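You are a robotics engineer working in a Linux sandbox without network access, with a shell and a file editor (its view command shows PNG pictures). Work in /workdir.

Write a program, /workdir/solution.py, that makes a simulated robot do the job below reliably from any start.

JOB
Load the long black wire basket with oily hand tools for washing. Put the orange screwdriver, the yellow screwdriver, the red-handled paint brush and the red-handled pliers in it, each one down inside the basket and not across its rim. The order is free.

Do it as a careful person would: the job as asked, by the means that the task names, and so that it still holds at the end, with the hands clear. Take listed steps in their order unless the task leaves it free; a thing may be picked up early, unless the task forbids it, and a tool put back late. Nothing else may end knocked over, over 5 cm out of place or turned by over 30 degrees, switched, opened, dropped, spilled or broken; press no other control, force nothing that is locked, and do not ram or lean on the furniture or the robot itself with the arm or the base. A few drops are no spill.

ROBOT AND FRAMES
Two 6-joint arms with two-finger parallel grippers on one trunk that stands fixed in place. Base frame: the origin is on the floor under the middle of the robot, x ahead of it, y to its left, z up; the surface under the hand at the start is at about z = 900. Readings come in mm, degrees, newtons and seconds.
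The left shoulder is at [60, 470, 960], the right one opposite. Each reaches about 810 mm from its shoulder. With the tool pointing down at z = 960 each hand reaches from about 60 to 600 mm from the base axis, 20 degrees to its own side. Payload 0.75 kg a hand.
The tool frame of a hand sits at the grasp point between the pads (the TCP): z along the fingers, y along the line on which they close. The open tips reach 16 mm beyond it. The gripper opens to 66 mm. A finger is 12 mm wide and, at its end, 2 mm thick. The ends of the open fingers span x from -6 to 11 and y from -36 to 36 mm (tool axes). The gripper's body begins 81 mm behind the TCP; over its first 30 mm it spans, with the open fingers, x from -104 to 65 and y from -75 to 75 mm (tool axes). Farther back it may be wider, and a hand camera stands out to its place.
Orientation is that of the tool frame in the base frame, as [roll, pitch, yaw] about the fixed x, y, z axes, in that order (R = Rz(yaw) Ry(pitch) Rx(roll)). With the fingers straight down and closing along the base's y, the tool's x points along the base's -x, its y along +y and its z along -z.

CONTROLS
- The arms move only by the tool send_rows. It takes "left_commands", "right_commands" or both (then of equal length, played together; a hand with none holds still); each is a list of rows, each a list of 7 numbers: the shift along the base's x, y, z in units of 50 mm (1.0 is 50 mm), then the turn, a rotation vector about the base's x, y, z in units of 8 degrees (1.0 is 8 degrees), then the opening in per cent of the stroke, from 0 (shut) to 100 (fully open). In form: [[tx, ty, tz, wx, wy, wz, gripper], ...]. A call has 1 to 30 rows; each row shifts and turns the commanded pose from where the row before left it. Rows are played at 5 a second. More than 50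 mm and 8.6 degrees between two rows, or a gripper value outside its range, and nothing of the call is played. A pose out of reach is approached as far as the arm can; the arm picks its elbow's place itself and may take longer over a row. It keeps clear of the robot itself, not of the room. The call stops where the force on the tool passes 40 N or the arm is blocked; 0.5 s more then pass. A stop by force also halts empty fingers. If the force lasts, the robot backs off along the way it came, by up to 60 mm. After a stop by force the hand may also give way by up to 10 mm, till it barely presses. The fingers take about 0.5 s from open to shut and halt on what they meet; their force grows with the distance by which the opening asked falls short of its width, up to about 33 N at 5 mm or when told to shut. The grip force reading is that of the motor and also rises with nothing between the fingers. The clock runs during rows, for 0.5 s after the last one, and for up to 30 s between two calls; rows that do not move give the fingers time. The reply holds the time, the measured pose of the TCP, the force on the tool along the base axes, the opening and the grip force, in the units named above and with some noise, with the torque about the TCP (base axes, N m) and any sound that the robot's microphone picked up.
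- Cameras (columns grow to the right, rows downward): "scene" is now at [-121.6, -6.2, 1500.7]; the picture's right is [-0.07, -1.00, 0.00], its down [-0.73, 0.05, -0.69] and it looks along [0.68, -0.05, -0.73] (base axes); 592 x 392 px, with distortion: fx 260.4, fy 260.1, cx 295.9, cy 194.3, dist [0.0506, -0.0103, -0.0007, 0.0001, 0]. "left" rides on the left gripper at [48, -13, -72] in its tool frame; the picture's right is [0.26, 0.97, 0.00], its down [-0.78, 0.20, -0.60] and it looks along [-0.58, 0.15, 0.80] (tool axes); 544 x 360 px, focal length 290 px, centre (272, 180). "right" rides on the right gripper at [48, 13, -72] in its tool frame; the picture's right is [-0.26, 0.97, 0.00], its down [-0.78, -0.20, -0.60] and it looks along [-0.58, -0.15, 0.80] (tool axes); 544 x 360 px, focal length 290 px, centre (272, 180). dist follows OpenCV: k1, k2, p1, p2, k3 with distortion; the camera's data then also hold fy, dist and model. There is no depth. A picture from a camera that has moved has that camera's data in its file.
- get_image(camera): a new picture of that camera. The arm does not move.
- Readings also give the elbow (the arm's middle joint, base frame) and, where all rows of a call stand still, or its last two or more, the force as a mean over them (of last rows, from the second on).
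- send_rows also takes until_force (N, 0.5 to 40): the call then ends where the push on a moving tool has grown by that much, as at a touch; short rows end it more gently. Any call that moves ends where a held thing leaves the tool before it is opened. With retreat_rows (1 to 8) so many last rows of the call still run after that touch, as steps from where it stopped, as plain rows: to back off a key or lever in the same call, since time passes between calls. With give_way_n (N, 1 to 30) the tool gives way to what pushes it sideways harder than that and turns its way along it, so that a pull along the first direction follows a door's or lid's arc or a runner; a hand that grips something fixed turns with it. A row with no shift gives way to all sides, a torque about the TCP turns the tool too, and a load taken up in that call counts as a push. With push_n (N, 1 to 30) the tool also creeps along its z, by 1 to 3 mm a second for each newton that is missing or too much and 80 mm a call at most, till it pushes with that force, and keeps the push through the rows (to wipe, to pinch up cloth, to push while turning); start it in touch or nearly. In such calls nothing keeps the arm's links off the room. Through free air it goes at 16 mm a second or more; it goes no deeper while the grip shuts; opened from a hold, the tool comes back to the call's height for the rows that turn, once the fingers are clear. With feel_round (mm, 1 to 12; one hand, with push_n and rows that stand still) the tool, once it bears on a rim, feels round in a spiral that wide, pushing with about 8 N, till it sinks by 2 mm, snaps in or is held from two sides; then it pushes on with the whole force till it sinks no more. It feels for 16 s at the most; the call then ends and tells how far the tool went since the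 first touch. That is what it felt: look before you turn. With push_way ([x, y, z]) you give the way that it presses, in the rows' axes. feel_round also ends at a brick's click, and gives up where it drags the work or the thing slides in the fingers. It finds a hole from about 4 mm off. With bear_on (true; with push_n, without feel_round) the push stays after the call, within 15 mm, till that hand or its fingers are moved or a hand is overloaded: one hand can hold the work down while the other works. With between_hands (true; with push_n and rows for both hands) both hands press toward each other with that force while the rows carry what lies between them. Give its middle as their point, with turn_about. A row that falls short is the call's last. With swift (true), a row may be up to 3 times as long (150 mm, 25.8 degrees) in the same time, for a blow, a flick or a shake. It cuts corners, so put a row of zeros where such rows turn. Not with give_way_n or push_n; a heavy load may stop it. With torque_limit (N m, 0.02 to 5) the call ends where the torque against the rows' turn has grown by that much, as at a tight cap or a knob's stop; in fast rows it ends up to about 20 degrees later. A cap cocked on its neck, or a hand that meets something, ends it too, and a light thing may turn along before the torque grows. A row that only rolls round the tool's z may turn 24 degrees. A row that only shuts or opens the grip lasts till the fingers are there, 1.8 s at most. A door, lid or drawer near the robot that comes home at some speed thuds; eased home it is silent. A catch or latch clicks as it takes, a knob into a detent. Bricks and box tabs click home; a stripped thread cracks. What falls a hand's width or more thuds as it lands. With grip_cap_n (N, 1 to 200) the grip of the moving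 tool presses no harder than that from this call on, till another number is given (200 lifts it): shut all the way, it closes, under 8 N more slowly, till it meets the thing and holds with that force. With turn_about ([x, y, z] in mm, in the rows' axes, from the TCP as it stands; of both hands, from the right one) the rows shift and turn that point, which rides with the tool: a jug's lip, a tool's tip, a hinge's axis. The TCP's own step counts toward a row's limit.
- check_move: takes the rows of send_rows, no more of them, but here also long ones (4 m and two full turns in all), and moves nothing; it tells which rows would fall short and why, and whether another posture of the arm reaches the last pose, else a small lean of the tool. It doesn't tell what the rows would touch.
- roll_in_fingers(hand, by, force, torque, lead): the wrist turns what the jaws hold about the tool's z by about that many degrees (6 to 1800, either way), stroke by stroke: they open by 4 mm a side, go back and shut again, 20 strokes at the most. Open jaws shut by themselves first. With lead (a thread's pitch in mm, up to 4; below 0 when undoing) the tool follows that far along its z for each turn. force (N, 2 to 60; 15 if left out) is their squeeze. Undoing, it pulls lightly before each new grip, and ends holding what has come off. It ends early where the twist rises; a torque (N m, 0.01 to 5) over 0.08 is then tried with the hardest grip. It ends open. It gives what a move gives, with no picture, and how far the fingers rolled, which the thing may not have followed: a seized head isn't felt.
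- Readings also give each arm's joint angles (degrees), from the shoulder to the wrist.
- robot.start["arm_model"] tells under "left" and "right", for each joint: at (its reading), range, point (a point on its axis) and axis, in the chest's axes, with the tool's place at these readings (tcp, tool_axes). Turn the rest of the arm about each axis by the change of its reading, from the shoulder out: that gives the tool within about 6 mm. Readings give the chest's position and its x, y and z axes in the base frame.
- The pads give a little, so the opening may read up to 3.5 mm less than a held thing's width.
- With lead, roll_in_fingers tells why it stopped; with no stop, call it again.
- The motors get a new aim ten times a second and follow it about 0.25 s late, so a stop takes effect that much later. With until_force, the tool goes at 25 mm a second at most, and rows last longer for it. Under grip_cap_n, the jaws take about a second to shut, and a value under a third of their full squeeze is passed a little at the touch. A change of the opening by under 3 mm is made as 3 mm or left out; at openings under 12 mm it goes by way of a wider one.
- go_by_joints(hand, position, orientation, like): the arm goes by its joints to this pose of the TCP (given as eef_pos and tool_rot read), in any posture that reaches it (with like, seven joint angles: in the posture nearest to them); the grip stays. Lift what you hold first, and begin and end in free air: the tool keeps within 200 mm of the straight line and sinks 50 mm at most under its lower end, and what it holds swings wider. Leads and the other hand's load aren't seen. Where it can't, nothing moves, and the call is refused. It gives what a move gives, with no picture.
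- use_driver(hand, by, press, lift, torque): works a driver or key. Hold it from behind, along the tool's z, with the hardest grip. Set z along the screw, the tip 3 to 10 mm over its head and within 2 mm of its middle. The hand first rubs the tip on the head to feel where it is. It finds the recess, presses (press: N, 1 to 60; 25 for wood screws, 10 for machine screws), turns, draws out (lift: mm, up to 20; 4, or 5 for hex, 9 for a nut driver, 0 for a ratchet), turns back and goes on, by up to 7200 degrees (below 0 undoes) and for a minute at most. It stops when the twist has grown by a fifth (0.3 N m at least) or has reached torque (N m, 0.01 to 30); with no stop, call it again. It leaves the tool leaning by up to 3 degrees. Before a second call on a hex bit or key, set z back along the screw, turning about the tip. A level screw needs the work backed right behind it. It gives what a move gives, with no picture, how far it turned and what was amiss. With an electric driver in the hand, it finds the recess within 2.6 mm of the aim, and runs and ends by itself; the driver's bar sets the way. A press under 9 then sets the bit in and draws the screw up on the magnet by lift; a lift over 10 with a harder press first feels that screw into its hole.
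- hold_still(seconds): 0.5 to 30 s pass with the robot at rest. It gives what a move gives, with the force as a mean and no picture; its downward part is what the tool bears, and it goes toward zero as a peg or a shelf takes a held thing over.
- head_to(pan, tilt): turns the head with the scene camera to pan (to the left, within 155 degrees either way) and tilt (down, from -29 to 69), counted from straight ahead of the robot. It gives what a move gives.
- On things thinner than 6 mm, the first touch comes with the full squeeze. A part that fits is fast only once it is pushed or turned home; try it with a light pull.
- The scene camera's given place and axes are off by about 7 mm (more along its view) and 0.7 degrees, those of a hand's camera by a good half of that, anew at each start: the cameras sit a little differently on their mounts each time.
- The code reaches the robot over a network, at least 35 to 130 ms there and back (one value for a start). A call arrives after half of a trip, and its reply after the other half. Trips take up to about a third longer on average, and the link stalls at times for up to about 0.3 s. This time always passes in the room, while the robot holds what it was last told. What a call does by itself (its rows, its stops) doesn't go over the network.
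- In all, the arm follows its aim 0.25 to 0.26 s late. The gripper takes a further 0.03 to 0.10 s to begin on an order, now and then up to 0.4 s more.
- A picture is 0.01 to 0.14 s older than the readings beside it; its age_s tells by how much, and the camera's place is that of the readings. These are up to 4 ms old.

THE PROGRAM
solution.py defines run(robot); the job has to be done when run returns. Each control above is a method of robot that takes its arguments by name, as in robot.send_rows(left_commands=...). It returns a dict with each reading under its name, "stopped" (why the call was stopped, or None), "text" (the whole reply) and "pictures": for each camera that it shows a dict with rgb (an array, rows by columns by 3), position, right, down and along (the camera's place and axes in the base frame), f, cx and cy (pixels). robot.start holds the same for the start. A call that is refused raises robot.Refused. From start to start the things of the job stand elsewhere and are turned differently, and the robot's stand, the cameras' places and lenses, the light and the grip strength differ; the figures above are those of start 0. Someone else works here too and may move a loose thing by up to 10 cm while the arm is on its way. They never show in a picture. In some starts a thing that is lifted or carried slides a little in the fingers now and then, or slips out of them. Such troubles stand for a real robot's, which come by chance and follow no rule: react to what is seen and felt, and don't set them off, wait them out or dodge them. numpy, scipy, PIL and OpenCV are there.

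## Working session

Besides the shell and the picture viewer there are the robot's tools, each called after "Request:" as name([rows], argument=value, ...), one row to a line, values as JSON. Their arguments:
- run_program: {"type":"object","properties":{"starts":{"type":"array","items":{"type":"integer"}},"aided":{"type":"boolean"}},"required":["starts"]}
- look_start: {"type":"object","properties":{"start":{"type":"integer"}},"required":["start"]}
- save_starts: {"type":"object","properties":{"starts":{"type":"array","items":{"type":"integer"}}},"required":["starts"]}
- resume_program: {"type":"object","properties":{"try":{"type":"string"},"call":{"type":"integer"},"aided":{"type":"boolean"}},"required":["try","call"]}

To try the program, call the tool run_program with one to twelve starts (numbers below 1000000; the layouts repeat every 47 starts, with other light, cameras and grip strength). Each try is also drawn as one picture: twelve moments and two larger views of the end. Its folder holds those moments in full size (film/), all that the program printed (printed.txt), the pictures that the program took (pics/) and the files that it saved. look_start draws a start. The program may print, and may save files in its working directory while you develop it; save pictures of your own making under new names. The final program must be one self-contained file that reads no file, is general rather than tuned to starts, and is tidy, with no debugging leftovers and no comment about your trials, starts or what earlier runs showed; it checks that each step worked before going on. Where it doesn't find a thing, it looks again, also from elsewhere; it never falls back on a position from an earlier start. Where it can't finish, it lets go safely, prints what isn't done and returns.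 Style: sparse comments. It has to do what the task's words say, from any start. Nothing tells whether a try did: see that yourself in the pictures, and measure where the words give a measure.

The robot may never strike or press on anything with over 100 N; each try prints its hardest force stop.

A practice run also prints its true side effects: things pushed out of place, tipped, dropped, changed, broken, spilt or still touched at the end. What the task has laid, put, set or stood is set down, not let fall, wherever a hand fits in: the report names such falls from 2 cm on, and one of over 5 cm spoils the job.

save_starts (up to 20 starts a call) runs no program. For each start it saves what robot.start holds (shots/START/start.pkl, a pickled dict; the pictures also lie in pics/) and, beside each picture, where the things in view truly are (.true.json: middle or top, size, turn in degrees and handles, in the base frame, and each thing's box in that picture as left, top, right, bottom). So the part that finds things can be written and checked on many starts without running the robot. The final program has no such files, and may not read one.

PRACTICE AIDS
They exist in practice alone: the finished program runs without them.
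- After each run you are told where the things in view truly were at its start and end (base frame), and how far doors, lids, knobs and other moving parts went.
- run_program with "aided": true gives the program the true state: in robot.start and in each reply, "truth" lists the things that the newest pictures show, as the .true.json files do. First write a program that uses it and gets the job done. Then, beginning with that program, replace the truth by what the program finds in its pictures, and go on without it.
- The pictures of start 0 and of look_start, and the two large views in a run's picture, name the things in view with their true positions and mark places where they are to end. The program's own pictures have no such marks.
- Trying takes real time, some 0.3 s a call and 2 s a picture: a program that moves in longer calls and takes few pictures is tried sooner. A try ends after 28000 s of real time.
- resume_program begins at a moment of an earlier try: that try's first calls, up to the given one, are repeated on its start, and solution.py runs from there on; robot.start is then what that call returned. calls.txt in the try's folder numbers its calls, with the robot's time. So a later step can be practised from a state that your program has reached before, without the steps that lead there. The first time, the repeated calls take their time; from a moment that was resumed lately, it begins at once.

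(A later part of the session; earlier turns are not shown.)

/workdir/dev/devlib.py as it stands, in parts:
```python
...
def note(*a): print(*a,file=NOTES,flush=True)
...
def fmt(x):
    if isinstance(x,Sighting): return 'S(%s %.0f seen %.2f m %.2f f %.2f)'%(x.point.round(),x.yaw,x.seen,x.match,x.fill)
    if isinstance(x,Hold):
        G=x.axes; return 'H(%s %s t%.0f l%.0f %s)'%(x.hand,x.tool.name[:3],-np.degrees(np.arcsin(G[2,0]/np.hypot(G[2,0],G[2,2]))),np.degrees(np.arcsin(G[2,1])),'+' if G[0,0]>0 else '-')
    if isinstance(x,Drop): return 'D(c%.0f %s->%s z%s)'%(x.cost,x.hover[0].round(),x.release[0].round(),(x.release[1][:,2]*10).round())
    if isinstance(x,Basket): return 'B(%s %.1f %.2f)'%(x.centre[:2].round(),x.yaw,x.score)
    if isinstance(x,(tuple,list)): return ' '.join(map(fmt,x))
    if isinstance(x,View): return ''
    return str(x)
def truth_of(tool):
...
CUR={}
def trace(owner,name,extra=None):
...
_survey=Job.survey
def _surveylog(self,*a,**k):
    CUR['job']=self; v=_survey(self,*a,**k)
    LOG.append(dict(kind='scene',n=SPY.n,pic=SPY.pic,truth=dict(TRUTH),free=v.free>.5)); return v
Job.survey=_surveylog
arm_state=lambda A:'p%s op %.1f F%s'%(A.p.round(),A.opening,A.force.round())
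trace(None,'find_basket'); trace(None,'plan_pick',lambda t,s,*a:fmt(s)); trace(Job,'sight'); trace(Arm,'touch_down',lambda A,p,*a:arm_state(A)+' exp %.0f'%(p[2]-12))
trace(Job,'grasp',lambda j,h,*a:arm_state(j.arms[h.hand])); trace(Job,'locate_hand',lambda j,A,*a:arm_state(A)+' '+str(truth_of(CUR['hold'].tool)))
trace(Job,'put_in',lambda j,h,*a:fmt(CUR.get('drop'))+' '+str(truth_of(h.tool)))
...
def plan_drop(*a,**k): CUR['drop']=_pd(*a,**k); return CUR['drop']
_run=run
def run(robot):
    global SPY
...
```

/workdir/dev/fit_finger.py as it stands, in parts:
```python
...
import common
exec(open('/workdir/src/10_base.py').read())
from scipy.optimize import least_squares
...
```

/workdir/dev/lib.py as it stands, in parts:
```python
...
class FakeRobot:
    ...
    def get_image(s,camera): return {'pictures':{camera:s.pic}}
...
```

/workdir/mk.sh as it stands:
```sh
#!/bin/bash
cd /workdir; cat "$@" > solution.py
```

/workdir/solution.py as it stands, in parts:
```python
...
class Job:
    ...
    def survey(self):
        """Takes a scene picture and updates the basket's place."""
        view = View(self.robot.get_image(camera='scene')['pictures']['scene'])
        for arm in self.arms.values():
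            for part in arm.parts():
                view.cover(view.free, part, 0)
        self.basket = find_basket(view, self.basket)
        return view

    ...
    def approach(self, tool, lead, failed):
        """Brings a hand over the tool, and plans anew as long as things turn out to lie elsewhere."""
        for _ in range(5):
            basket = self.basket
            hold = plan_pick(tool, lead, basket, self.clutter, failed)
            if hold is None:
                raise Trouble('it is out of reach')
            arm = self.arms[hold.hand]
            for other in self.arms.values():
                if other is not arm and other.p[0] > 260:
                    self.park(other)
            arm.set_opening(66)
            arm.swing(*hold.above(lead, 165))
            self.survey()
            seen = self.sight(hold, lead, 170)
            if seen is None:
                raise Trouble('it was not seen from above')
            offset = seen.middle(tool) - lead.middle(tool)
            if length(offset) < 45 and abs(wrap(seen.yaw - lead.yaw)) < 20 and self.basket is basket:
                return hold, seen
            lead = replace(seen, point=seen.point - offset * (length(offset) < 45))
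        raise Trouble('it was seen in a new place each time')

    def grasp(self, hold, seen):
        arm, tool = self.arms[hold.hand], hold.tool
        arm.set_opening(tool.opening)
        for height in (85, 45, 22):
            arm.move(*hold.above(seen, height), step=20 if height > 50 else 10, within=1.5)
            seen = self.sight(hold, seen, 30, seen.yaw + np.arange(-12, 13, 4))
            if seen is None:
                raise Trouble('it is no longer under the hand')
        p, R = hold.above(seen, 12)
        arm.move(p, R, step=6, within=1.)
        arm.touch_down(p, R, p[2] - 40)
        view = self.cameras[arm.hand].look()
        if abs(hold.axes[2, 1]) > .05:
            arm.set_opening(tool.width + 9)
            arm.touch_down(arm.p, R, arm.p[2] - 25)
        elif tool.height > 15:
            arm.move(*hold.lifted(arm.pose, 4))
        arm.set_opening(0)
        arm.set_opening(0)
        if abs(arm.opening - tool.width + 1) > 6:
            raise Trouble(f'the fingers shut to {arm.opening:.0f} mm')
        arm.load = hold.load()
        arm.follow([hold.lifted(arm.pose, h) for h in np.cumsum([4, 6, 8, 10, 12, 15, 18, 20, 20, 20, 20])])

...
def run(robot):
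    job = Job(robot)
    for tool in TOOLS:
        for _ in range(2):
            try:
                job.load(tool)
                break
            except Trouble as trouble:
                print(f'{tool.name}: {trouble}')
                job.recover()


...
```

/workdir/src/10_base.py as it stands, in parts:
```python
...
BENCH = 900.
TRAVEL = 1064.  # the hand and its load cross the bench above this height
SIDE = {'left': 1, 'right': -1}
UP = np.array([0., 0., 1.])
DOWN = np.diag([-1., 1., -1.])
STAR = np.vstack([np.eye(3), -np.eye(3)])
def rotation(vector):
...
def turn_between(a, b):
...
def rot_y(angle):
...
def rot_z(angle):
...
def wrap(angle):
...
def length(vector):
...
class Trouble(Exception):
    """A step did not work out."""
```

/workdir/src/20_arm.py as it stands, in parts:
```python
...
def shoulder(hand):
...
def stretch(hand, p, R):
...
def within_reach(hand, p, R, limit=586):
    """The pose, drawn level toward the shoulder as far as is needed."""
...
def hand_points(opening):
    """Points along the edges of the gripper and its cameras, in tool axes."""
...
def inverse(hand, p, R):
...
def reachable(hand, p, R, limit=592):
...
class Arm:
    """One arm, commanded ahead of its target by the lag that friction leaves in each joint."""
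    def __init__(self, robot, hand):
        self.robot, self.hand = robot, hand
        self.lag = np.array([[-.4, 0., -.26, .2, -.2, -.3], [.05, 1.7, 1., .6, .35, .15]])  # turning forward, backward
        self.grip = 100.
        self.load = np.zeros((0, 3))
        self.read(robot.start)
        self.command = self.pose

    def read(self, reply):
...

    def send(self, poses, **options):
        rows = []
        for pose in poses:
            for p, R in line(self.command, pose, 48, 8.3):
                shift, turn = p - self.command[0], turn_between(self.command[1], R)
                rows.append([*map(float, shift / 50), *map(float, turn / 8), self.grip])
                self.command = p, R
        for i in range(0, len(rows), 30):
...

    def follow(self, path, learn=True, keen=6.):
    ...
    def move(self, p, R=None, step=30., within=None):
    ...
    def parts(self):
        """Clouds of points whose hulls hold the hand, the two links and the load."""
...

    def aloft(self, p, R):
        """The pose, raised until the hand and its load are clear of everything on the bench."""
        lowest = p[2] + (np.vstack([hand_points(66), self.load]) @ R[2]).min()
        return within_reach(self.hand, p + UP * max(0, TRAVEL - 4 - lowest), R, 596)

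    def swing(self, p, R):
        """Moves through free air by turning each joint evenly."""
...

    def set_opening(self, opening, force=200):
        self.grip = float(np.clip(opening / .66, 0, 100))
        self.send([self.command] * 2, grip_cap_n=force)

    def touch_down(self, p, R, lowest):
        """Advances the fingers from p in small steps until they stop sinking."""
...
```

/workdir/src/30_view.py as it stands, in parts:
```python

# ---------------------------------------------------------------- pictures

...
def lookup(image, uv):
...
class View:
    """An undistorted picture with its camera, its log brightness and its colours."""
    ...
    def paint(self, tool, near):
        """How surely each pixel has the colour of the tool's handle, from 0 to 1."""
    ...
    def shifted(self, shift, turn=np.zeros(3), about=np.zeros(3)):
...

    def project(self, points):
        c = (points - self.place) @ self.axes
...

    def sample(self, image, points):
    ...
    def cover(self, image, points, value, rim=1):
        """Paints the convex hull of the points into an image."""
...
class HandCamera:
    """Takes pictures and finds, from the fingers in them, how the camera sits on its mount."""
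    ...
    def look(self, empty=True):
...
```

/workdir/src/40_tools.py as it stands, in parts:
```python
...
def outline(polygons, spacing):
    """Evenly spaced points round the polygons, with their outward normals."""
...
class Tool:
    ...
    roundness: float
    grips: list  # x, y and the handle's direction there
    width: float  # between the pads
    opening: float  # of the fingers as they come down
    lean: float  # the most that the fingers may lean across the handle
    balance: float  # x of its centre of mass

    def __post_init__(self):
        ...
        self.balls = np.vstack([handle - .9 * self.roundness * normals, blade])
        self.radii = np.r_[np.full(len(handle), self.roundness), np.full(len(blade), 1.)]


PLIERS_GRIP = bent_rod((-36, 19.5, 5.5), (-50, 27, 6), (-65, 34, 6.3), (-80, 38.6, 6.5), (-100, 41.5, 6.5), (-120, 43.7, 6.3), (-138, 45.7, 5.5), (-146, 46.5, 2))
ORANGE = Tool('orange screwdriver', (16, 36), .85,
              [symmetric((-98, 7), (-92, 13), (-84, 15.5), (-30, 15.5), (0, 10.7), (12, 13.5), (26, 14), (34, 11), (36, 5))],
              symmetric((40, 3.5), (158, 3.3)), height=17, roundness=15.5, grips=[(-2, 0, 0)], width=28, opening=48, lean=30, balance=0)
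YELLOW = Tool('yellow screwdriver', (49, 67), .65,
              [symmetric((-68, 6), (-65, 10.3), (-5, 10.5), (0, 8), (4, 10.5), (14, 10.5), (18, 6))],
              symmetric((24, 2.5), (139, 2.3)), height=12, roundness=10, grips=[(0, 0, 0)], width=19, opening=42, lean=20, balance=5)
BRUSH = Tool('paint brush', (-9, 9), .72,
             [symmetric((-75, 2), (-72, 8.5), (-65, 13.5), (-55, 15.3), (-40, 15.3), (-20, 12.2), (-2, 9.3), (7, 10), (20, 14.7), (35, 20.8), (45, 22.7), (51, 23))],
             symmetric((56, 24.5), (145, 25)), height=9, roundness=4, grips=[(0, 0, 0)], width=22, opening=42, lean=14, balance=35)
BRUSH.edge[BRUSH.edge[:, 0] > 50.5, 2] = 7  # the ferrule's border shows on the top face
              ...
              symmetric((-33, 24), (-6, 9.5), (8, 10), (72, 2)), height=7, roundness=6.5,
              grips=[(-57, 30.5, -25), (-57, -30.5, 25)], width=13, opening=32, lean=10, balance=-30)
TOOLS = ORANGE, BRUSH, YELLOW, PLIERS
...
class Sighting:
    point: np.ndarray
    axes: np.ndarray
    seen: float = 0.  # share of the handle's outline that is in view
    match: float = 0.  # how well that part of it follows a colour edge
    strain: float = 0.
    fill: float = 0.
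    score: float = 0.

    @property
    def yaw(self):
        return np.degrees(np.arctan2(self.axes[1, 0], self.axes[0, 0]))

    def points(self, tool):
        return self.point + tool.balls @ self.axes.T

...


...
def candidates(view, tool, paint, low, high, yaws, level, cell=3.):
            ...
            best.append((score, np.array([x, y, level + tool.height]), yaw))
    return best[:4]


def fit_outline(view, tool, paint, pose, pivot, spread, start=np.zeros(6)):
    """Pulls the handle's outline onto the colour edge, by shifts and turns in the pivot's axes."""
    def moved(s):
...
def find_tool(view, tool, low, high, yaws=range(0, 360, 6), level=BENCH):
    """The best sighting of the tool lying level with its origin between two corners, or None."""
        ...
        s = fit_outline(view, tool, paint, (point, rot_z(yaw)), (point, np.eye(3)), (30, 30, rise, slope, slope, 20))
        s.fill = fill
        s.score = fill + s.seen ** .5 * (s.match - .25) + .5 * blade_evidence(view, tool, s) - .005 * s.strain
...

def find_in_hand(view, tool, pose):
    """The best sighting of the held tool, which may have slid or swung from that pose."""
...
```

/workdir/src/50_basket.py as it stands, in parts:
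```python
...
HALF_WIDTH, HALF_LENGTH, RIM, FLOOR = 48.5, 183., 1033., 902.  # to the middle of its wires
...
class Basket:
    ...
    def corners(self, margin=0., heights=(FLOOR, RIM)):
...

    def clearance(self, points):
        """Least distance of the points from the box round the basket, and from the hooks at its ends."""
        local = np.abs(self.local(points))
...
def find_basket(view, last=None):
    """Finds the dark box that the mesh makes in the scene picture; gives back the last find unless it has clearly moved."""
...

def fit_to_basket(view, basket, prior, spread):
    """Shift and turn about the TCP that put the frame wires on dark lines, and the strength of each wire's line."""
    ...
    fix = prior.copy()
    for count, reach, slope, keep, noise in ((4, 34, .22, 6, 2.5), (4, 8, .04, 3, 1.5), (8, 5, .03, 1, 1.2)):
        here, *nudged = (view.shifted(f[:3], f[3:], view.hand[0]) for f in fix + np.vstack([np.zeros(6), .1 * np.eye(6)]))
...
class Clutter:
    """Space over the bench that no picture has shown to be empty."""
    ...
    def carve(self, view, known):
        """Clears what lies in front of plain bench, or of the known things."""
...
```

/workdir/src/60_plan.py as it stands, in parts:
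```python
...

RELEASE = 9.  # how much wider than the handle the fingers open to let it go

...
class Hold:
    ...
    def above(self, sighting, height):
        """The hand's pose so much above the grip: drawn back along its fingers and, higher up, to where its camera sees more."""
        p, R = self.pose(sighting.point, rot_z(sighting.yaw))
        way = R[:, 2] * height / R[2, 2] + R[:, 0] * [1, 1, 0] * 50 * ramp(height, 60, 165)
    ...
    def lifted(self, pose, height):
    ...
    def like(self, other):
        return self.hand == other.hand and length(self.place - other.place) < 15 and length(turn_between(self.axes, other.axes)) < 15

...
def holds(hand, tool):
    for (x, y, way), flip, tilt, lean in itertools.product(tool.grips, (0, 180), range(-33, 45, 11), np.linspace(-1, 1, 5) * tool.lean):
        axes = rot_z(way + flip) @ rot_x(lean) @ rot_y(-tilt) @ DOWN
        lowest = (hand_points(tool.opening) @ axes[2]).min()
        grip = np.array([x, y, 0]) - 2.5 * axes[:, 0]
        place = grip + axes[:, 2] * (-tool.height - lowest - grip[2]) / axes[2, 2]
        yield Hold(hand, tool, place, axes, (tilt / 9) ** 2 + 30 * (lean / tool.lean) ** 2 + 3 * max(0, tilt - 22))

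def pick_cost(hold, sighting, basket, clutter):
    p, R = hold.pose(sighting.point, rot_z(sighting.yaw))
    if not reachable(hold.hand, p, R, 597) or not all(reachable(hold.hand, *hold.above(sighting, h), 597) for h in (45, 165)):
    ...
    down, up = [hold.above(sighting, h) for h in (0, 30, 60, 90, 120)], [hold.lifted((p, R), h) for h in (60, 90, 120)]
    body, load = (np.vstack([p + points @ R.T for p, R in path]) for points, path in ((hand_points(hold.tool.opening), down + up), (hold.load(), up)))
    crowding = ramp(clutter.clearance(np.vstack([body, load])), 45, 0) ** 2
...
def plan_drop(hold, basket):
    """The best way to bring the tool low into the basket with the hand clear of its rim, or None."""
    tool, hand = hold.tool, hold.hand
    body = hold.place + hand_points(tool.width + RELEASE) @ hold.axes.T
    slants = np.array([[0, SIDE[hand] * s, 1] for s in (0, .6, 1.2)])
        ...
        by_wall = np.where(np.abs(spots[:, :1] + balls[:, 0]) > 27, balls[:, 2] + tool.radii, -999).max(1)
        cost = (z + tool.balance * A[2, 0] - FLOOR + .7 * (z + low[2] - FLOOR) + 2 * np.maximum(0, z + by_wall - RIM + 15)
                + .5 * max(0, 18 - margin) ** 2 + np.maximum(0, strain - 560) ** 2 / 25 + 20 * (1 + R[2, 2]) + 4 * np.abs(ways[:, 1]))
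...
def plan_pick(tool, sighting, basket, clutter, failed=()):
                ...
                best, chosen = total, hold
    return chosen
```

View /workdir/pics/z.png

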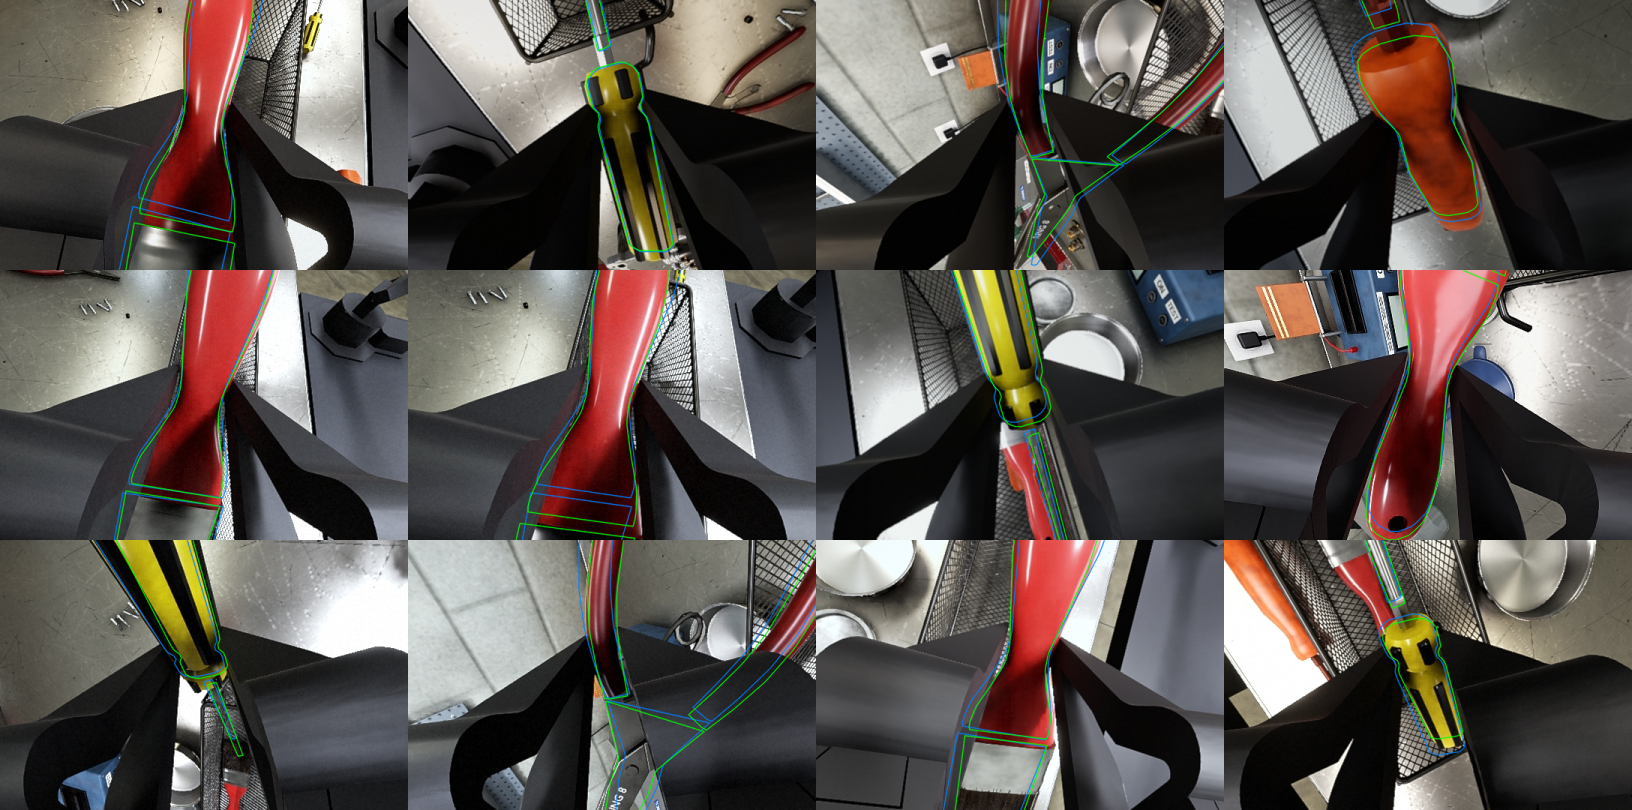

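```bash
cd /workdir && python3 - <<'E'
import re
def edit(p,*pairs):
    s=open(p).read()
    for a,b in pairs:
        assert a in s,(p,a)
        s=s.replace(a,b)
    open(p,'w').write(s)
edit('src/10_base.py',('TRAVEL = 1064.','TRAVEL = 1072.'))
edit('src/20_arm.py',
('''        self.load = np.zeros((0, 3))
''','''        self.load = np.zeros((0, 3))
        self.way_out = None
'''),
('''    def send(self, poses''','''    @property
    def holding(self):
        return len(self.load) > 0 and self.opening > 3.5

    def send(self, poses'''),
('''    def aloft(self, p, R):
        """The pose, raised until the hand and its load are clear of everything on the bench."""
        lowest = p[2] + (np.vstack([hand_points(66), self.load]) @ R[2]).min()
        return within_reach(self.hand, p + UP * max(0, TRAVEL - 4 - lowest), R, 596)
''','''    def lowest(self, p, R):
        return p[2] + (np.vstack([hand_points(self.opening), self.load]) @ R[2]).min()

    def aloft(self, p, R):
        """The pose, raised until the hand and its load are clear of everything on the bench."""
        return within_reach(self.hand, p + UP * max(0, TRAVEL - 4 - self.lowest(p, R)), R, 596)
'''),
('''        self.send([self.command] * 2, grip_cap_n=force)
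''','''        self.send([self.command] * 2)

    def let_go(self, opening):
        self.load = self.load[:0]
        self.set_opening(opening)
        self.send([self.command] * 3)

    def back_out(self):
        if self.way_out is not None:
            self.move(*self.way_out, step=15)
            self.way_out = None

    def park(self):
        p, R = np.array([200, 600 * SIDE[self.hand], 1180.]), rot_z(40 * SIDE[self.hand]) @ DOWN
        if length(self.p - p) > 40:
            self.swing(p, R)
'''),
('def set_opening(self, opening, force=200):','def set_opening(self, opening):'))
edit('src/40_tools.py',
('''    grips: list  # x, y and the handle's direction there
    width: float  # between the pads
    opening: float  # of the fingers as they come down
''','''    grips: list  # x, y, direction and width of the part to take, and how unhandy that is
'''),
('''np.full(len(blade), 1.)]
''','''np.full(len(blade), 1.)]
        self.area = sum(cv2.contourArea(p.astype(np.float32)) for p in self.handle)
        self.shells = [(outline([polygon], 12.)[0][:, None] + STAR * size).reshape(-1, 3)
                       for polygon, size in [(p, [3, 3, self.height]) for p in self.handle] + [(self.blade, 7)]]
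'''),
('grips=[(-2, 0, 0)], width=28, opening=48','grips=[(-2, 0, 0, 28, 0)]'),
('grips=[(0, 0, 0)], width=19, opening=42','grips=[(0, 0, 0, 20, 0)]'),
('grips=[(0, 0, 0)], width=22, opening=42','grips=[(0, 0, 0, 22, 0)]'),
('grips=[(-57, 30.5, -25), (-57, -30.5, 25)], width=13, opening=32','grips=[(-57, 30.5, -25, 13, 0), (-57, -30.5, 25, 13, 0), (2, 0, 0, 20, 120)]'),
('''    def points(self, tool):''','''    @property
    def clear(self):
        return self.match > .45 and self.seen > .15

    def points(self, tool):'''))
edit('src/50_basket.py',
('''    def clearance(self, points):
        """Least distance of the points from the box''','''    def encloses(self, points, margin=0.):
        local = np.abs(self.local(points))
        return (local[..., 0] < HALF_WIDTH + margin) & (local[..., 1] < HALF_LENGTH + margin)

    def grid(self, z, across, along, margin=0.):
        xs, ys = (np.linspace(-half - margin, half + margin, n) for half, n in ((HALF_WIDTH, across), (HALF_LENGTH, along)))
        return self.centre + np.array(list(itertools.product(xs, ys, [z]))) @ self.axes.T

    def clearance(self, points):
        """Least distance of the points from the box'''),
('''    return best



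def dark''','''    return best


def dark'''),
('def fit_to_basket(view, basket, prior, spread):','def fit_to_basket(view, basket, prior, spread, search):'),
('((4, 34, .22, 6, 2.5)','((4, search, .22, 6, 2.5)'))
edit('src/60_plan.py',
('''RELEASE = 9.  # how much wider than the handle the fingers open to let it go''','''APPROACH, RELEASE = 21., 9.  # how much wider than the handle the fingers open to take it and to let it go'''),
('''    axes: np.ndarray
    effort: float = 0.

    def pose(self, point, axes):
        return point + axes @ self.place, axes @ self.axes
''','''    axes: np.ndarray
    width: float
    effort: float = 0.

    def pose(self, sighting):
        axes = rot_z(sighting.yaw)
        return sighting.point + axes @ self.place, axes @ self.axes
'''),
('self.pose(sighting.point, rot_z(sighting.yaw))','self.pose(sighting)'),
('hold.pose(sighting.point, rot_z(sighting.yaw))','hold.pose(sighting)'),
('other.place) < 15 and length(turn_between(self.axes, other.axes)) < 15','other.place) < 11 and length(turn_between(self.axes, other.axes)) < 14'),
('for (x, y, way), flip','for (x, y, way, width, effort), flip'),
('hand_points(tool.opening)','hand_points(width + APPROACH)'),
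('place, axes, (tilt / 9)','place, axes, width, effort + (tilt / 9)'),
('hand_points(hold.tool.opening)','hand_points(hold.width + APPROACH)'),
('hand_points(tool.width + RELEASE)','hand_points(hold.width + RELEASE)'),
('''        cost = (z + tool.balance''','''        foot = balls[:, 2].argmin()
        overrun = np.abs(spots[:, 1:2] + balls[foot, 1] + np.sign(A[1, 0]) * (tool.balls[:, 0] - tool.balls[foot, 0])).max(1) - HALF_LENGTH + 15
        cost = (2 * np.maximum(overrun, 0) + z + tool.balance'''),
('''    return chosen''','''    return chosen


def plan_relay(hold, origin, basket, clutter, others):
    """A free place on the bench, as near as can be to the front of the basket, to lay the held tool down."""
    front = basket.centre + basket.axes @ [-115, 0, origin.point[2]]
    best, chosen = np.inf, origin
    for share, yaw in itertools.product(np.linspace(0, 1, 9), origin.yaw + np.arange(0, 360, 30)):
        spot = Sighting(origin.point + share * (front - origin.point), rot_z(yaw))
        points = spot.points(hold.tool)
        crowded = basket.clearance(points) < 30 or any(np.linalg.norm(points[:, None] - other, axis=2).min() < 45 for other in others)
        if not crowded and points[:, 0].min() > min(front[0] - 40, origin.points(hold.tool)[:, 0].min()):
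            cost = pick_cost(hold, spot, basket, clutter) + length(spot.point - front)
            if cost < best:
                best, chosen = cost, spot
    return chosen


def plan_look(camera, points, basket):
    """Share of the points that the hand's camera can see at best, and the pose for it."""
    hand, view = camera.arm.hand, camera.first
    free = cv2.erode(view.free, np.ones((41, 41)), borderValue=0)
    middle = points.mean(0) * [1, 1, 0]
    heading = np.degrees(np.arctan2(*(middle - shoulder(hand))[1::-1]))
    spots = middle + np.array(list(itertools.product(range(-150, 31, 30), range(-240, 241, 40), TRAVEL + np.array([30, 70, 110]))))
    found = []
    for tilt, roll in itertools.product((0, 15, 30, 45), range(-150, 151, 20)):
        R = rot_z(heading) @ rot_y(-tilt) @ DOWN @ rot_z(roll)
        places = spots[(stretch(hand, spots, R) < 580) & (spots[:, 2] + (hand_points(66) @ R[2]).min() > TRAVEL)]
        if len(places):
            rays = points - (places + R @ camera.place)[:, None]
            c = rays @ R @ camera.axes
            seen = lookup(free, c[..., :2] / np.maximum(c[..., 2:], 1) * view.f + view.centre)
            for z in (970, RIM):
                seen *= basket.encloses(points + rays * (np.maximum(z - points[:, 2], 0) / rays[..., 2])[..., None]) == basket.encloses(points)
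            found += zip(seen.mean(1) - np.linalg.norm(rays, axis=2).mean(1) / 2000, places, itertools.repeat(R))
    found.sort(key=lambda option: -option[0])
    return next(((share, (p, R)) for share, p, R in found if reachable(hand, p, R)), (-1, None))
'''))
E
cat > src/70_job.py <<'E'


# ---------------------------------------------------------------- the job

AREA = np.array([170, -750]), np.array([850, 700])
SAG = np.array([0, 0, -4., 0, 0, 0])
HAND_ERROR = np.array([7, 8, 5, 3.5, 3.5, 4.5])  # how far a hand may be from where it reads: shift and turn
ATTEMPTS = 7


class Moved(Trouble):
    """The tool is no longer where the hand was going."""


class Job:
    def __init__(self, robot):
        self.robot = robot
        self.arms = {hand: Arm(robot, hand) for hand in SIDE}
        self.cameras = {hand: HandCamera(arm) for hand, arm in self.arms.items()}
        self.clutter = Clutter()
        self.basket = None
        self.offset = np.zeros(3)  # of places in the scene picture from the same places as the hands find them
        self.fixes = 0
        self.stock = {}  # area of each tool's colour inside the basket when that tool was lifted
        self.lifted, self.inside = set(), set()

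    def prepare(self):
        self.park()
        view = self.survey()
        for pan, tilt in ((0, 52), (20, 47), (-20, 47), (0, 45)):
            if self.basket.score > .25:
                break
            self.robot.head_to(pan=pan, tilt=tilt)
            self.basket = None
            view = self.survey()
        if self.basket.score <= .25:
            raise Trouble('the basket was not found')
        self.inspect()
        view = view.shifted(-self.offset)
        known = [self.basket.corners(10)] + [s.points(tool) for tool in TOOLS if (s := self.on_bench(view, tool))]
        for picture in (view, *(camera.first for camera in self.cameras.values())):
            self.clutter.carve(picture, known)

    def park(self, but=None):
        for hand, arm in self.arms.items():
            if hand != but:
                arm.back_out()
                arm.park()

    # Looking

    def survey(self):
        """Takes a scene picture and updates the basket's place."""
        view = View(self.robot.get_image(camera='scene')['pictures']['scene']).shifted(-self.offset)
        for arm in self.arms.values():
            for part in arm.parts():
                view.cover(view.free, part, 0)
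        self.basket = find_basket(view, self.basket)
        return view

    def look_at(self, points):
        share, pose, hand = max(((*plan_look(camera, points, self.basket), hand) for hand, camera in self.cameras.items()), key=lambda o: o[0])
        if pose is None:
            raise Trouble('no hand can get a view')
        self.park(but=hand)
        self.arms[hand].set_opening(66)
        self.arms[hand].swing(*pose)
        return self.cameras[hand].look()

    def inspect(self):
        """Looks down into the basket with a hand's camera, which also shows how far off the scene camera is."""
        basket = self.basket
        view = self.look_at(np.vstack([basket.grid(FLOOR + 15, 3, 9, -15), basket.grid(RIM, 2, 9)]))
        spread = HAND_ERROR if self.fixes else HAND_ERROR * [2, 2, 1, 1, 1, 1]
        fix, wires = fit_to_basket(view, basket, SAG, spread, 32 if self.fixes else 48)
        if wires[:2].min() > 30:
            self.fixes += 1
            step = fix[:3] * [1, 1, 0] / min(self.fixes, 3)
            self.offset += step
            self.basket = replace(basket, centre=basket.centre - step)
            fix[:3] -= step
        view = view.shifted(fix[:3], fix[3:], view.hand[0])
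        floor = self.basket.grid(FLOOR + 20, 40, 130, 6)
        cell = 4 * (HALF_WIDTH + 6) * (HALF_LENGTH + 6) / len(floor)
        self.contents = {tool: cell * view.sample(view.paint(tool, floor.mean(0)), floor).sum() for tool in TOOLS}
        return view

    def on_bench(self, view, tool, low=AREA[0], high=AREA[1]):
        """The tool as it lies outside the basket, unless the other tool of its colour fits that place better."""
        view = view.without(self.basket.corners(-4))
        for _ in range(2):
            seen = find_tool(view, tool, low, high)
            if seen is None or seen.match < .2 or seen.score < .15:
                return None
            middle = seen.middle(tool)[:2]
            rivals = [(other, find_tool(view, other, middle - 130, middle + 130)) for other in TOOLS if other is not tool and other.hues == tool.hues]
            better = [(other, s) for other, s in rivals if s and s.score > seen.score and length(s.middle(other)[:2] - middle) < 75]
            if not better:
                return seen
            view = view.without(better[0][1].points(better[0][0]), 7)
        return None

    def on_rim(self, view, tool):
        reach = np.array([HALF_WIDTH + 90, HALF_LENGTH + 60])
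        seen = find_tool(view, tool, self.basket.centre[:2] - reach, self.basket.centre[:2] + reach, level=RIM + 3)
        return seen if seen and seen.match > .6 and seen.seen > .3 and seen.fill > .3 else None

    def search(self, tool):
        """Looks over the bench with the hands' cameras."""
        x, y, _ = self.basket.centre
        for middle in np.array([[x + 130, y], [x - 130, y], [x - 80, y - 330], [x + 130, y - 400], [x - 30, y + 350]]):
            view = self.look_at(np.array([[*(middle + d), BENCH] for d in itertools.product((-70, 0, 70), range(-180, 181, 60))]))
            seen = self.on_bench(view, tool, middle - 260, middle + 260)
            if seen and seen.clear:
                return seen
        return None

    def sight(self, hold, lead, reach, yaws=range(0, 360, 6)):
        view = self.cameras[hold.hand].look()
        seen = find_tool(view, hold.tool, lead.point[:2] - reach, lead.point[:2] + reach, yaws, lead.level)
        return seen if seen and seen.clear else None

    # Taking a tool

    def approach(self, tool, lead, failed):
        """Brings a hand over the tool, and plans anew as long as things turn out to lie elsewhere."""
        for _ in range(5):
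            basket = self.basket
            hold = plan_pick(tool, lead, basket, self.clutter, failed)
            if hold is None:
                raise Trouble('it is out of reach')
            arm = self.arms[hold.hand]
            self.park(but=hold.hand)
            arm.set_opening(66)
            arm.swing(*hold.above(lead, 165))
            self.survey()
            seen = self.sight(hold, lead, 170)
            if seen is None:
                failed.append(hold)
                raise Trouble('it was not seen from above')
            offset = seen.middle(tool) - lead.middle(tool)
            if length(offset) < 35 and abs(wrap(seen.yaw - lead.yaw)) < 20 and self.basket is basket:
                return hold, seen
            lead = replace(seen, point=seen.point - offset * (length(offset) < 35))
        raise Moved('it was seen in a new place each time')

    def follow_down(self, hold, last, slack):
        seen = self.sight(hold, last, 30, last.yaw + np.arange(-12, 13, 4))
        if seen is None or length(hold.pose(seen)[0] - hold.pose(last)[0]) > slack:
            raise Moved('it is no longer under the hand')
        return seen

    def grasp(self, hold, seen):
        arm = self.arms[hold.hand]
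        arm.set_opening(hold.width + APPROACH)
        for height, slack in ((85, 32), (45, 18), (22, 14)):
            arm.way_out = hold.above(seen, 165)
            arm.move(*hold.above(seen, height), step=20 if height > 50 else 10, within=1.5)
            seen = self.follow_down(hold, seen, slack)
        if seen.level > BENCH:
            arm.move(*hold.pose(seen), step=6, within=1.)
        else:
            p, R = hold.above(seen, 12)
            arm.move(p, R, step=6, within=1.)
            arm.way_out = hold.lifted((p, R), 150)
            arm.touch_down(p, R, p[2] - 40)
            self.follow_down(hold, seen, 22)
            if abs(hold.axes[2, 1]) > .05:
                arm.set_opening(hold.width + RELEASE)
                arm.touch_down(arm.p, R, arm.p[2] - 25)
            elif hold.tool.height > 15:
                arm.move(*hold.lifted(arm.pose, 4))
        start = arm.pose
        arm.set_opening(0)
        arm.set_opening(0)
        if abs(arm.opening - hold.width + 1) > 8:
            raise Trouble(f'the fingers shut to {arm.opening:.0f} mm')
        arm.load = hold.load()
        self.lifted.add(hold.tool)
        arm.follow([hold.lifted(start, h) for h in np.cumsum([4, 6, 8, 10, 12, 15, 18, 20, 22, 22, 22])])
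        arm.way_out = None
        return seen

    def check_hold(self, hold):
        """A picture with the held tool blanked out, and the hold as it is now."""
        arm, tool = self.arms[hold.hand], hold.tool
        view = self.cameras[hold.hand].look(empty=False)
        p, R = view.hand
        axes = R @ hold.axes.T
        seen = find_in_hand(view, tool, (p - axes @ hold.place, axes))
        if not arm.holding or seen.match < .4:
            raise Trouble('it is not in the fingers as it was taken')
        for shell in tool.shells:
            view.cover(view.free, seen.point + shell @ seen.axes.T, 0, 5)
        now = replace(hold, place=(p - seen.point) @ seen.axes, axes=seen.axes.T @ R)
        if now.like(hold):
            return view, hold
        arm.load = now.load()
        return view, now

    # Putting it down

    def descend(self, hold, drop):
        """Lowers the tool into the basket; tells whether basket and hold have stayed as they were, and gives the hold."""
        arm, basket = self.arms[hold.hand], self.basket
        (top, R), (bottom, _) = drop.hover, drop.release
        aim = lambda share: (top + (bottom - top) * share - fix[:3], rotation(-fix[3:]) @ R)
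        fix = SAG
        for share, spread in ((0, HAND_ERROR), (.45, HAND_ERROR / 2), (1, HAND_ERROR / 3)):
            self.survey()
            view, now = self.check_hold(hold)
            if now is not hold or self.basket is not basket:
                return False, now
            fix, _ = fit_to_basket(view, basket, fix, spread, 22)
            arm.way_out = aim(0)
            arm.move(*aim(share), step=12, within=1.5)
        self.survey()
        return self.basket is basket, hold

    def put_in(self, hold):
        arm = self.arms[hold.hand]
        _, hold = self.check_hold(hold)
        for _ in range(5):
            drop = plan_drop(hold, self.basket)
            if drop is None or drop.cost > 380:
                raise Trouble('the basket is out of reach with this hold')
            arm.swing(*drop.hover)
            there, hold = self.descend(hold, drop)
            if there:
                arm.let_go(hold.width + RELEASE)
            arm.back_out()
            if there:
                arm.let_go(66)
                return
        raise Trouble('it could not be brought into the basket')

    def set_down(self, hold, origin):
        arm = self.arms[hold.hand]
        arm.back_out()
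        view = self.survey()
        others = [s.points(tool) for tool in TOOLS if tool not in self.inside | {hold.tool} and (s := self.on_bench(view, tool))]
        origin = replace(origin, point=np.r_[origin.point[:2], BENCH + hold.tool.height])
        p, R = hold.pose(plan_relay(hold, origin, self.basket, self.clutter, others))
        p, R = hold.lifted((p, R), BENCH + 22 - arm.lowest(p, R))
        arm.swing(*hold.lifted((p, R), 150))
        arm.way_out = arm.pose
        arm.move(p, R, step=15, within=2.)
        arm.touch_down(p, R, p[2] - 50)
        arm.let_go(hold.width + APPROACH)

    # The whole of it

    def locate(self, tool):
        """Where the tool lies; None if it is down in the basket."""
        self.park()
        lead = self.on_bench(self.survey(), tool)
        if tool in self.lifted or lead is None:
            across = self.on_rim(self.inspect(), tool)
            if across:
                return across
            if self.contents[tool] > self.stock[tool] + .15 * tool.area:
                return None
        lead = lead or self.search(tool)
        if lead is None and not (tool in self.lifted and self.contents[tool] > .15 * tool.area):
            raise Trouble('it was not found')
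        return lead

    def carry(self, tool, lead, failed):
        hold, seen = self.approach(tool, lead, failed)
        arm = self.arms[hold.hand]
        try:
            seen = self.grasp(hold, seen)
            self.put_in(hold)
        except Trouble as trouble:
            if not isinstance(trouble, Moved):
                failed.append(hold)
            if arm.holding:
                self.set_down(hold, seen)
            raise
        finally:
            if not arm.holding and arm.grip < 100 and arm.opening < hold.width + 5:
                arm.let_go(hold.width + RELEASE)

    def load(self, tool):
        self.stock[tool] = self.contents[tool]
        failed, trouble = [], None
        for attempt in range(ATTEMPTS + 1):
            try:
                lead = self.locate(tool)
                if lead is None:
                    self.inside.add(tool)
                    return
                if attempt < ATTEMPTS:
                    self.carry(tool, lead, failed)
            except Trouble as error:
                trouble = error
                print(f'{tool.name}: {trouble}')


def run(robot):
    job = Job(robot)
    try:
        job.prepare()
        for tool in TOOLS:
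            job.load(tool)
        job.park()
    except (Trouble, robot.Refused) as trouble:
        print(f'Stopped: {trouble}')
    missing = [tool.name for tool in TOOLS if tool not in job.inside]
    print('Not in the basket: ' + ', '.join(missing) if missing else 'All four tools are in the basket.')
E
python3 - <<'E'
def edit(p,*pairs):
    s=open(p).read()
    for a,b in pairs:
        assert a in s,(p,a)
        s=s.replace(a,b)
    open(p,'w').write(s)
edit('/workdir/src/30_view.py',('''    def project(self''','''    def without(self, points, rim=1):
        other = self.shifted(np.zeros(3))
        other.free = self.free.copy()
        other.cover(other.free, points, 0, rim)
        return other

    def project(self'''))
edit('/workdir/src/40_tools.py',('''    score: float = 0.
''','''    score: float = 0.
    level: float = BENCH  # of what it lies on
'''),("s.fill = fill","s.fill, s.level = fill, level"))
edit('/workdir/dev/devlib.py',
("trace(Job,'grasp',lambda j,h,*a:arm_state(j.arms[h.hand])); trace(Job,'locate_hand',lambda j,A,*a:arm_state(A)+' '+str(truth_of(CUR['hold'].tool)))",
"""trace(Job,'grasp',lambda j,h,*a:arm_state(j.arms[h.hand])); trace(None,'fit_to_basket'); trace(None,'plan_relay'); trace(Job,'on_rim'); trace(Job,'search')
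trace(None,'find_in_hand',lambda v,t,pose:'op %.1f '%CUR['job'].arms[CUR['hold'].hand].opening+'p%s '%v.hand[0].round()+str(truth_of(t)))
trace(Job,'inspect',lambda j:'offset %s contents %s'%(j.offset,[int(x) for x in j.contents.values()])); trace(Job,'locate',lambda j,t:t.name+' '+str(truth_of(t))); trace(Job,'check_hold')"""),
("trace(None,'find_basket'); ",""),
("def _surveylog(self,*a,**k):\n    CUR['job']=self; v=_survey(self,*a,**k)\n","def _surveylog(self,*a,**k):\n    CUR['job']=self; b=self.basket; v=_survey(self,*a,**k)\n    if b is not self.basket: note('%3d BASKET'%SPY.n,fmt(self.basket),TRUTH.get('mesh basket',{}).get('top'))\n"),
("f %.2f)'%(x.point.round(),x.yaw,x.seen,x.match,x.fill)","f %.2f st %.0f sc %.2f)'%(x.point.round(),x.yaw,x.seen,x.match,x.fill,x.strain,x.score)"),
("_run=run\n","_print=print\ndef print(*a,**k):\n    _print(*a,**k)\n    if not k: note('  PRINT',*a)\n_run=run\n"))
E
cat > dev/t_look.py <<'E'
exec(open('/workdir/dev/lib.py').read())
for s in (0,2,12,18,28,25):
    R=FakeRobot(s); b=find_basket(View(R.start['pictures']['scene']))
    P=np.vstack([b.grid(FLOOR + 15, 3, 9, -15), b.grid(RIM, 2, 9)]); out='%d %s'%(s,b.centre)
    for h in SIDE:
        t0=time.time(); sh,pose=plan_look(HandCamera(Arm(R,h)),P,b); out+=' | %s %.2f %s %s %.1fs'%(h,sh,pose[0]-b.centre,inverse(h,*pose).round(),time.time()-t0)
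    print(out)
E
python3 dev/t_look.py; python3 dev/t_plan.py '(12,0)'
```

```text
0 [459. -79.   0.] | left 0.64 [ -30.  240. 1182.] [  36.    9.   60.    9.   82. -147.] 0.2s | right 0.78 [ -30. -160. 1142.] [ 32.  20.  46.   0. 114. -42.] 0.2s
2 [513.5  85.5   0. ] | left 0.73 [ -60.  200. 1182.] [ 23.  11.  53.   4. 102. -66.] 0.2s | right 0.64 [ -30. -240. 1142.] [ 33.  17.  57.   9.  78. -87.] 0.2s
12 [465.  -26.5   0. ] | left 0.73 [ -30.  200. 1142.] [ 37.  17.  52.   4.  96. -63.] 0.2s | right 0.75 [ -30. -200. 1142.] [ 31.  10.  63.   4.  93. -66.] 0.2s
18 [551.  30.   0.] | left 0.65 [ -60.  240. 1182.] [ 21.   8.  62.  11.  83. -90.] 0.2s | right 0.65 [ -30. -240. 1142.] [ 26.  17.  56.  10.  78. -89.] 0.2s
28 [ 474.5 -179.     0. ] | left 0.62 [   0.  200. 1142.] [  44.   25.   49.   11.   61. -165.] 0.2s | right 0.74 [ -60. -160. 1182.] [ 20.  10.  53.   0. 117. -65.] 0.2s
25 [433.5  40.    0. ] | left 0.73 [ -60.  200. 1182.] [ 34.   0.  67.   4.  98. -64.] 0.2s | right 0.75 [ -30. -200. 1142.] [ 41.  14.  58.   3.  94. -62.] 0.1s
12 ora r t 11 l  0 + pc  1 s560 | c176 z1026 com1028 low 958 pit-40 rol-10 m20 s571 3.9s
12 pai l t -0 l  0 + pc  1 s339 | c167 z1056 com1027 low 949 pit 40 rol-30 m23 s561 4.1s
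12 yel r t-11 l-10 - pc  9 s313 | c157 z1018 com1012 low 961 pit-40 rol  0 m20 s564 2.8s
12 pli r t-33 l  0 - pc135 s566 | c154 z1060 com1030 low 923 pit-40 rol 60 m16 s546 0.3s
 0 ora r t-22 l  0 + pc  6 s471 | c146 z1015 com1013 low 933 pit 30 rol-10 m20 s570 4.0s
 0 pai l t 22 l 14 + pc199 s381 | c189 z1059 com1027 low 953 pit 40 rol 10 m20 s579 1.8s
 0 yel r t-22 l-10 + pc 13 s350 | c129 z1006 com 994 low 926 pit 30 rol-20 m20 s579 3.0s
 0 pli r t -0 l  5 - pc  8 s556 | c190 z1062 com1041 low 959 pit-20 rol-60 m16 s502 1.1s
```

```bash
cd /workdir && python3 - <<'E'
def edit(p,*pairs):
    s=open(p).read()
    for a,b in pairs:
        assert a in s,(p,a)
        s=s.replace(a,b)
    open(p,'w').write(s)
edit('src/70_job.py',('''            if not arm.holding and arm.grip < 100 and arm.opening < hold.width + 5:
                arm.let_go(hold.width + RELEASE)''','''            if arm.grip == 0:
                arm.let_go(max(arm.opening, hold.width) + RELEASE)'''))
E
./mk.sh src/*.py dev/devlib.py && python3 -c "import ast;ast.parse(open('solution.py').read())" && python3 -m pyflakes solution.py 2>/dev/null | head
```

```text
(no output)
```

Request:
run_program(starts=[47,12], aided=true)

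```text
start 47: the program ran to its end; ended at 605 s after 446 calls; force stops 0; side effects: none; picture: runs/014_start47/film.png
truly, at the start (base frame, mm): orange screwdriver middle [261.0, 33.0, 920.0], turned 96.0 degrees; yellow screwdriver middle [323.0, -393.0, 913.0], turned -100.0 degrees; paint brush middle [426.0, 271.0, 908.0], turned 91.0 degrees; ring pliers middle [599.0, -441.0, 906.0], turned 94.0 degrees; hex key middle [404.0, -434.0, 902.0], turned -175.0 degrees; shift solenoid middle [472.0, -660.0, 1011.0], turned -158.0 degrees; shift solenoid middle [486.0, -692.0, 1011.0], turned -158.0 degrees; shift solenoid middle [496.0, -720.0, 1011.0], turned -158.0 degrees; valve body middle [454.0, -775.0, 1010.0], turned -158.0 degrees; clutch drum middle [421.0, -759.0, 940.0], turned -90.0 degrees; pliers handle middle [609.0, -393.0, 906.0], turned to -0.0 degrees (shut 0.0, open 24.0); shift solenoid middle [518.0, -782.0, 1011.0], turned -158.0 degrees; funnel middle [580.0, 240.0, 962.0], turned -90.0 degrees
truly, at the end (base frame, mm): orange screwdriver middle [448.0, -79.0, 921.0], turned 88.0 degrees; yellow screwdriver middle [485.0, -65.0, 914.0], turned 83.0 degrees; paint brush middle [426.0, -42.0, 917.0], turned 82.0 degrees; ring pliers middle [443.0, -99.0, 937.0], turned -20.0 degrees; shift solenoid middle [472.0, -660.0, 1011.0], turned -158.0 degrees; shift solenoid middle [486.0, -692.0, 1011.0], turned -158.0 degrees; valve body middle [454.0, -775.0, 1010.0], turned -158.0 degrees; shift solenoid middle [496.0, -720.0, 1011.0], turned -158.0 degrees; clutch drum middle [421.0, -759.0, 940.0], turned -90.0 degrees; shift solenoid middle [506.0, -751.0, 1011.0], turned -158.0 degrees; shift solenoid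 middle [518.0, -782.0, 1011.0], turned -158.0 degrees
truly, parts that move: pliers handle turns from 0 (shut) to 24 (open) degrees: -0 at the start, -0 to 4.6 on the way, 4.6 at the end; test key slides from 0 (shut) to 2 (open) mm: -0 at the start, -0 to -0 on the way, -0 at the end; tester on key slides from 0 (shut) to 2 (open) mm: -0 at the start, -0 to -0 on the way, -0 at the end; bath heat key slides from 0 (shut) to 2 (open) mm: -0 at the start, -0 to -0 on the way, -0 at the end; bath start key slides from 0 (shut) to 2 (open) mm: -0 at the start, -0 to -0 on the way, -0 at the end; pump hub bush slides from 0 (shut) to 15 (open) mm: 0 at the start, 0 to 0 on the way, 0 at the end
paint brush: stopped in row 6 (left hand): the held thing left the tool; the commanded pose is now the measured one
paint brush: stopped in row 5 (left hand): the held thing left the tool; the commanded pose is now the measured one
paint brush: stopped in row 10 (left hand): the held thing left the tool; the commanded pose is now the measured one
pliers: stopped in row 2 (right hand): the held thing left the tool; the commanded pose is now the measured one
All four tools are in the basket.

start 12: the program ran to its end; ended at 560 s after 354 calls; force stops 0; side effects: none; picture: runs/014_start12/film.png
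truly, at the start (base frame, mm): orange screwdriver middle [292.0, 17.0, 920.0], turned -60.0 degrees; yellow screwdriver middle [351.0, -386.0, 913.0], turned 85.0 degrees; paint brush middle [325.0, 400.0, 908.0], turned 120.0 degrees; ring pliers middle [762.0, -379.0, 906.0], turned 73.0 degrees; shift solenoid middle [472.0, -610.0, 1011.0], turned -158.0 degrees; hex key middle [404.0, -384.0, 902.0], turned -175.0 degrees; shift solenoid middle [486.0, -642.0, 1011.0], turned -158.0 degrees; shift solenoid middle [496.0, -670.0, 1011.0], turned -158.0 degrees; valve body middle [454.0, -725.0, 1010.0], turned -158.0 degrees; shift solenoid middle [506.0, -701.0, 1011.0], turned -158.0 degrees; clutch drum middle [421.0, -709.0, 940.0], turned -90.0 degrees; shift solenoid middle [518.0, -732.0, 1011.0], turned -158.0 degrees; funnel middle [580.0, 290.0, 962.0], turned -90.0 degrees
truly, at the end (base frame, mm): orange screwdriver middle [443.0, 13.0, 920.0], turned 100.0 degrees; yellow screwdriver middle [451.0, -36.0, 949.0], turned 96.0 degrees; paint brush middle [418.0, -48.0, 928.0], turned 89.0 degrees; ring pliers middle [672.0, -153.0, 906.0], turned 169.0 degrees; shift solenoid middle [472.0, -610.0, 1011.0], turned -158.0 degrees; shift solenoid middle [486.0, -642.0, 1011.0], turned -158.0 degrees; valve body middle [454.0, -725.0, 1010.0], turned -158.0 degrees; clutch drum middle [421.0, -709.0, 940.0], turned -90.0 degrees; shift solenoid middle [496.0, -670.0, 1011.0], turned -158.0 degrees; shift solenoid middle [506.0, -701.0, 1011.0], turned -158.0 degrees; shift solenoid middle [518.0, -732.0, 1011.0], turned -158.0 degrees; shift solenoid middle [536.0, -788.0, 1011.0], turned -158.0 degrees
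truly, parts that move: pliers handle turns from 0 (shut) to 24 (open) degrees: -0 at the start, -0 to -0 on the way, -0 at the end; test key slides from 0 (shut) to 2 (open) mm: -0 at the start, -0 to -0 on the way, -0 at the end; tester on key slides from 0 (shut) to 2 (open) mm: -0 at the start, -0 to -0 on the way, -0 at the end
orange screwdriver: stopped in row 10 (right hand): the held thing left the tool; the commanded pose is now the measured one
pliers: it is not in the fingers as it was taken
pliers: it is no longer under the hand
pliers: it is out of reach
pliers: it is out of reach
pliers: it is out of reach
pliers: it is out of reach
pliers: it is out of reach
Not in the basket: pliers
```

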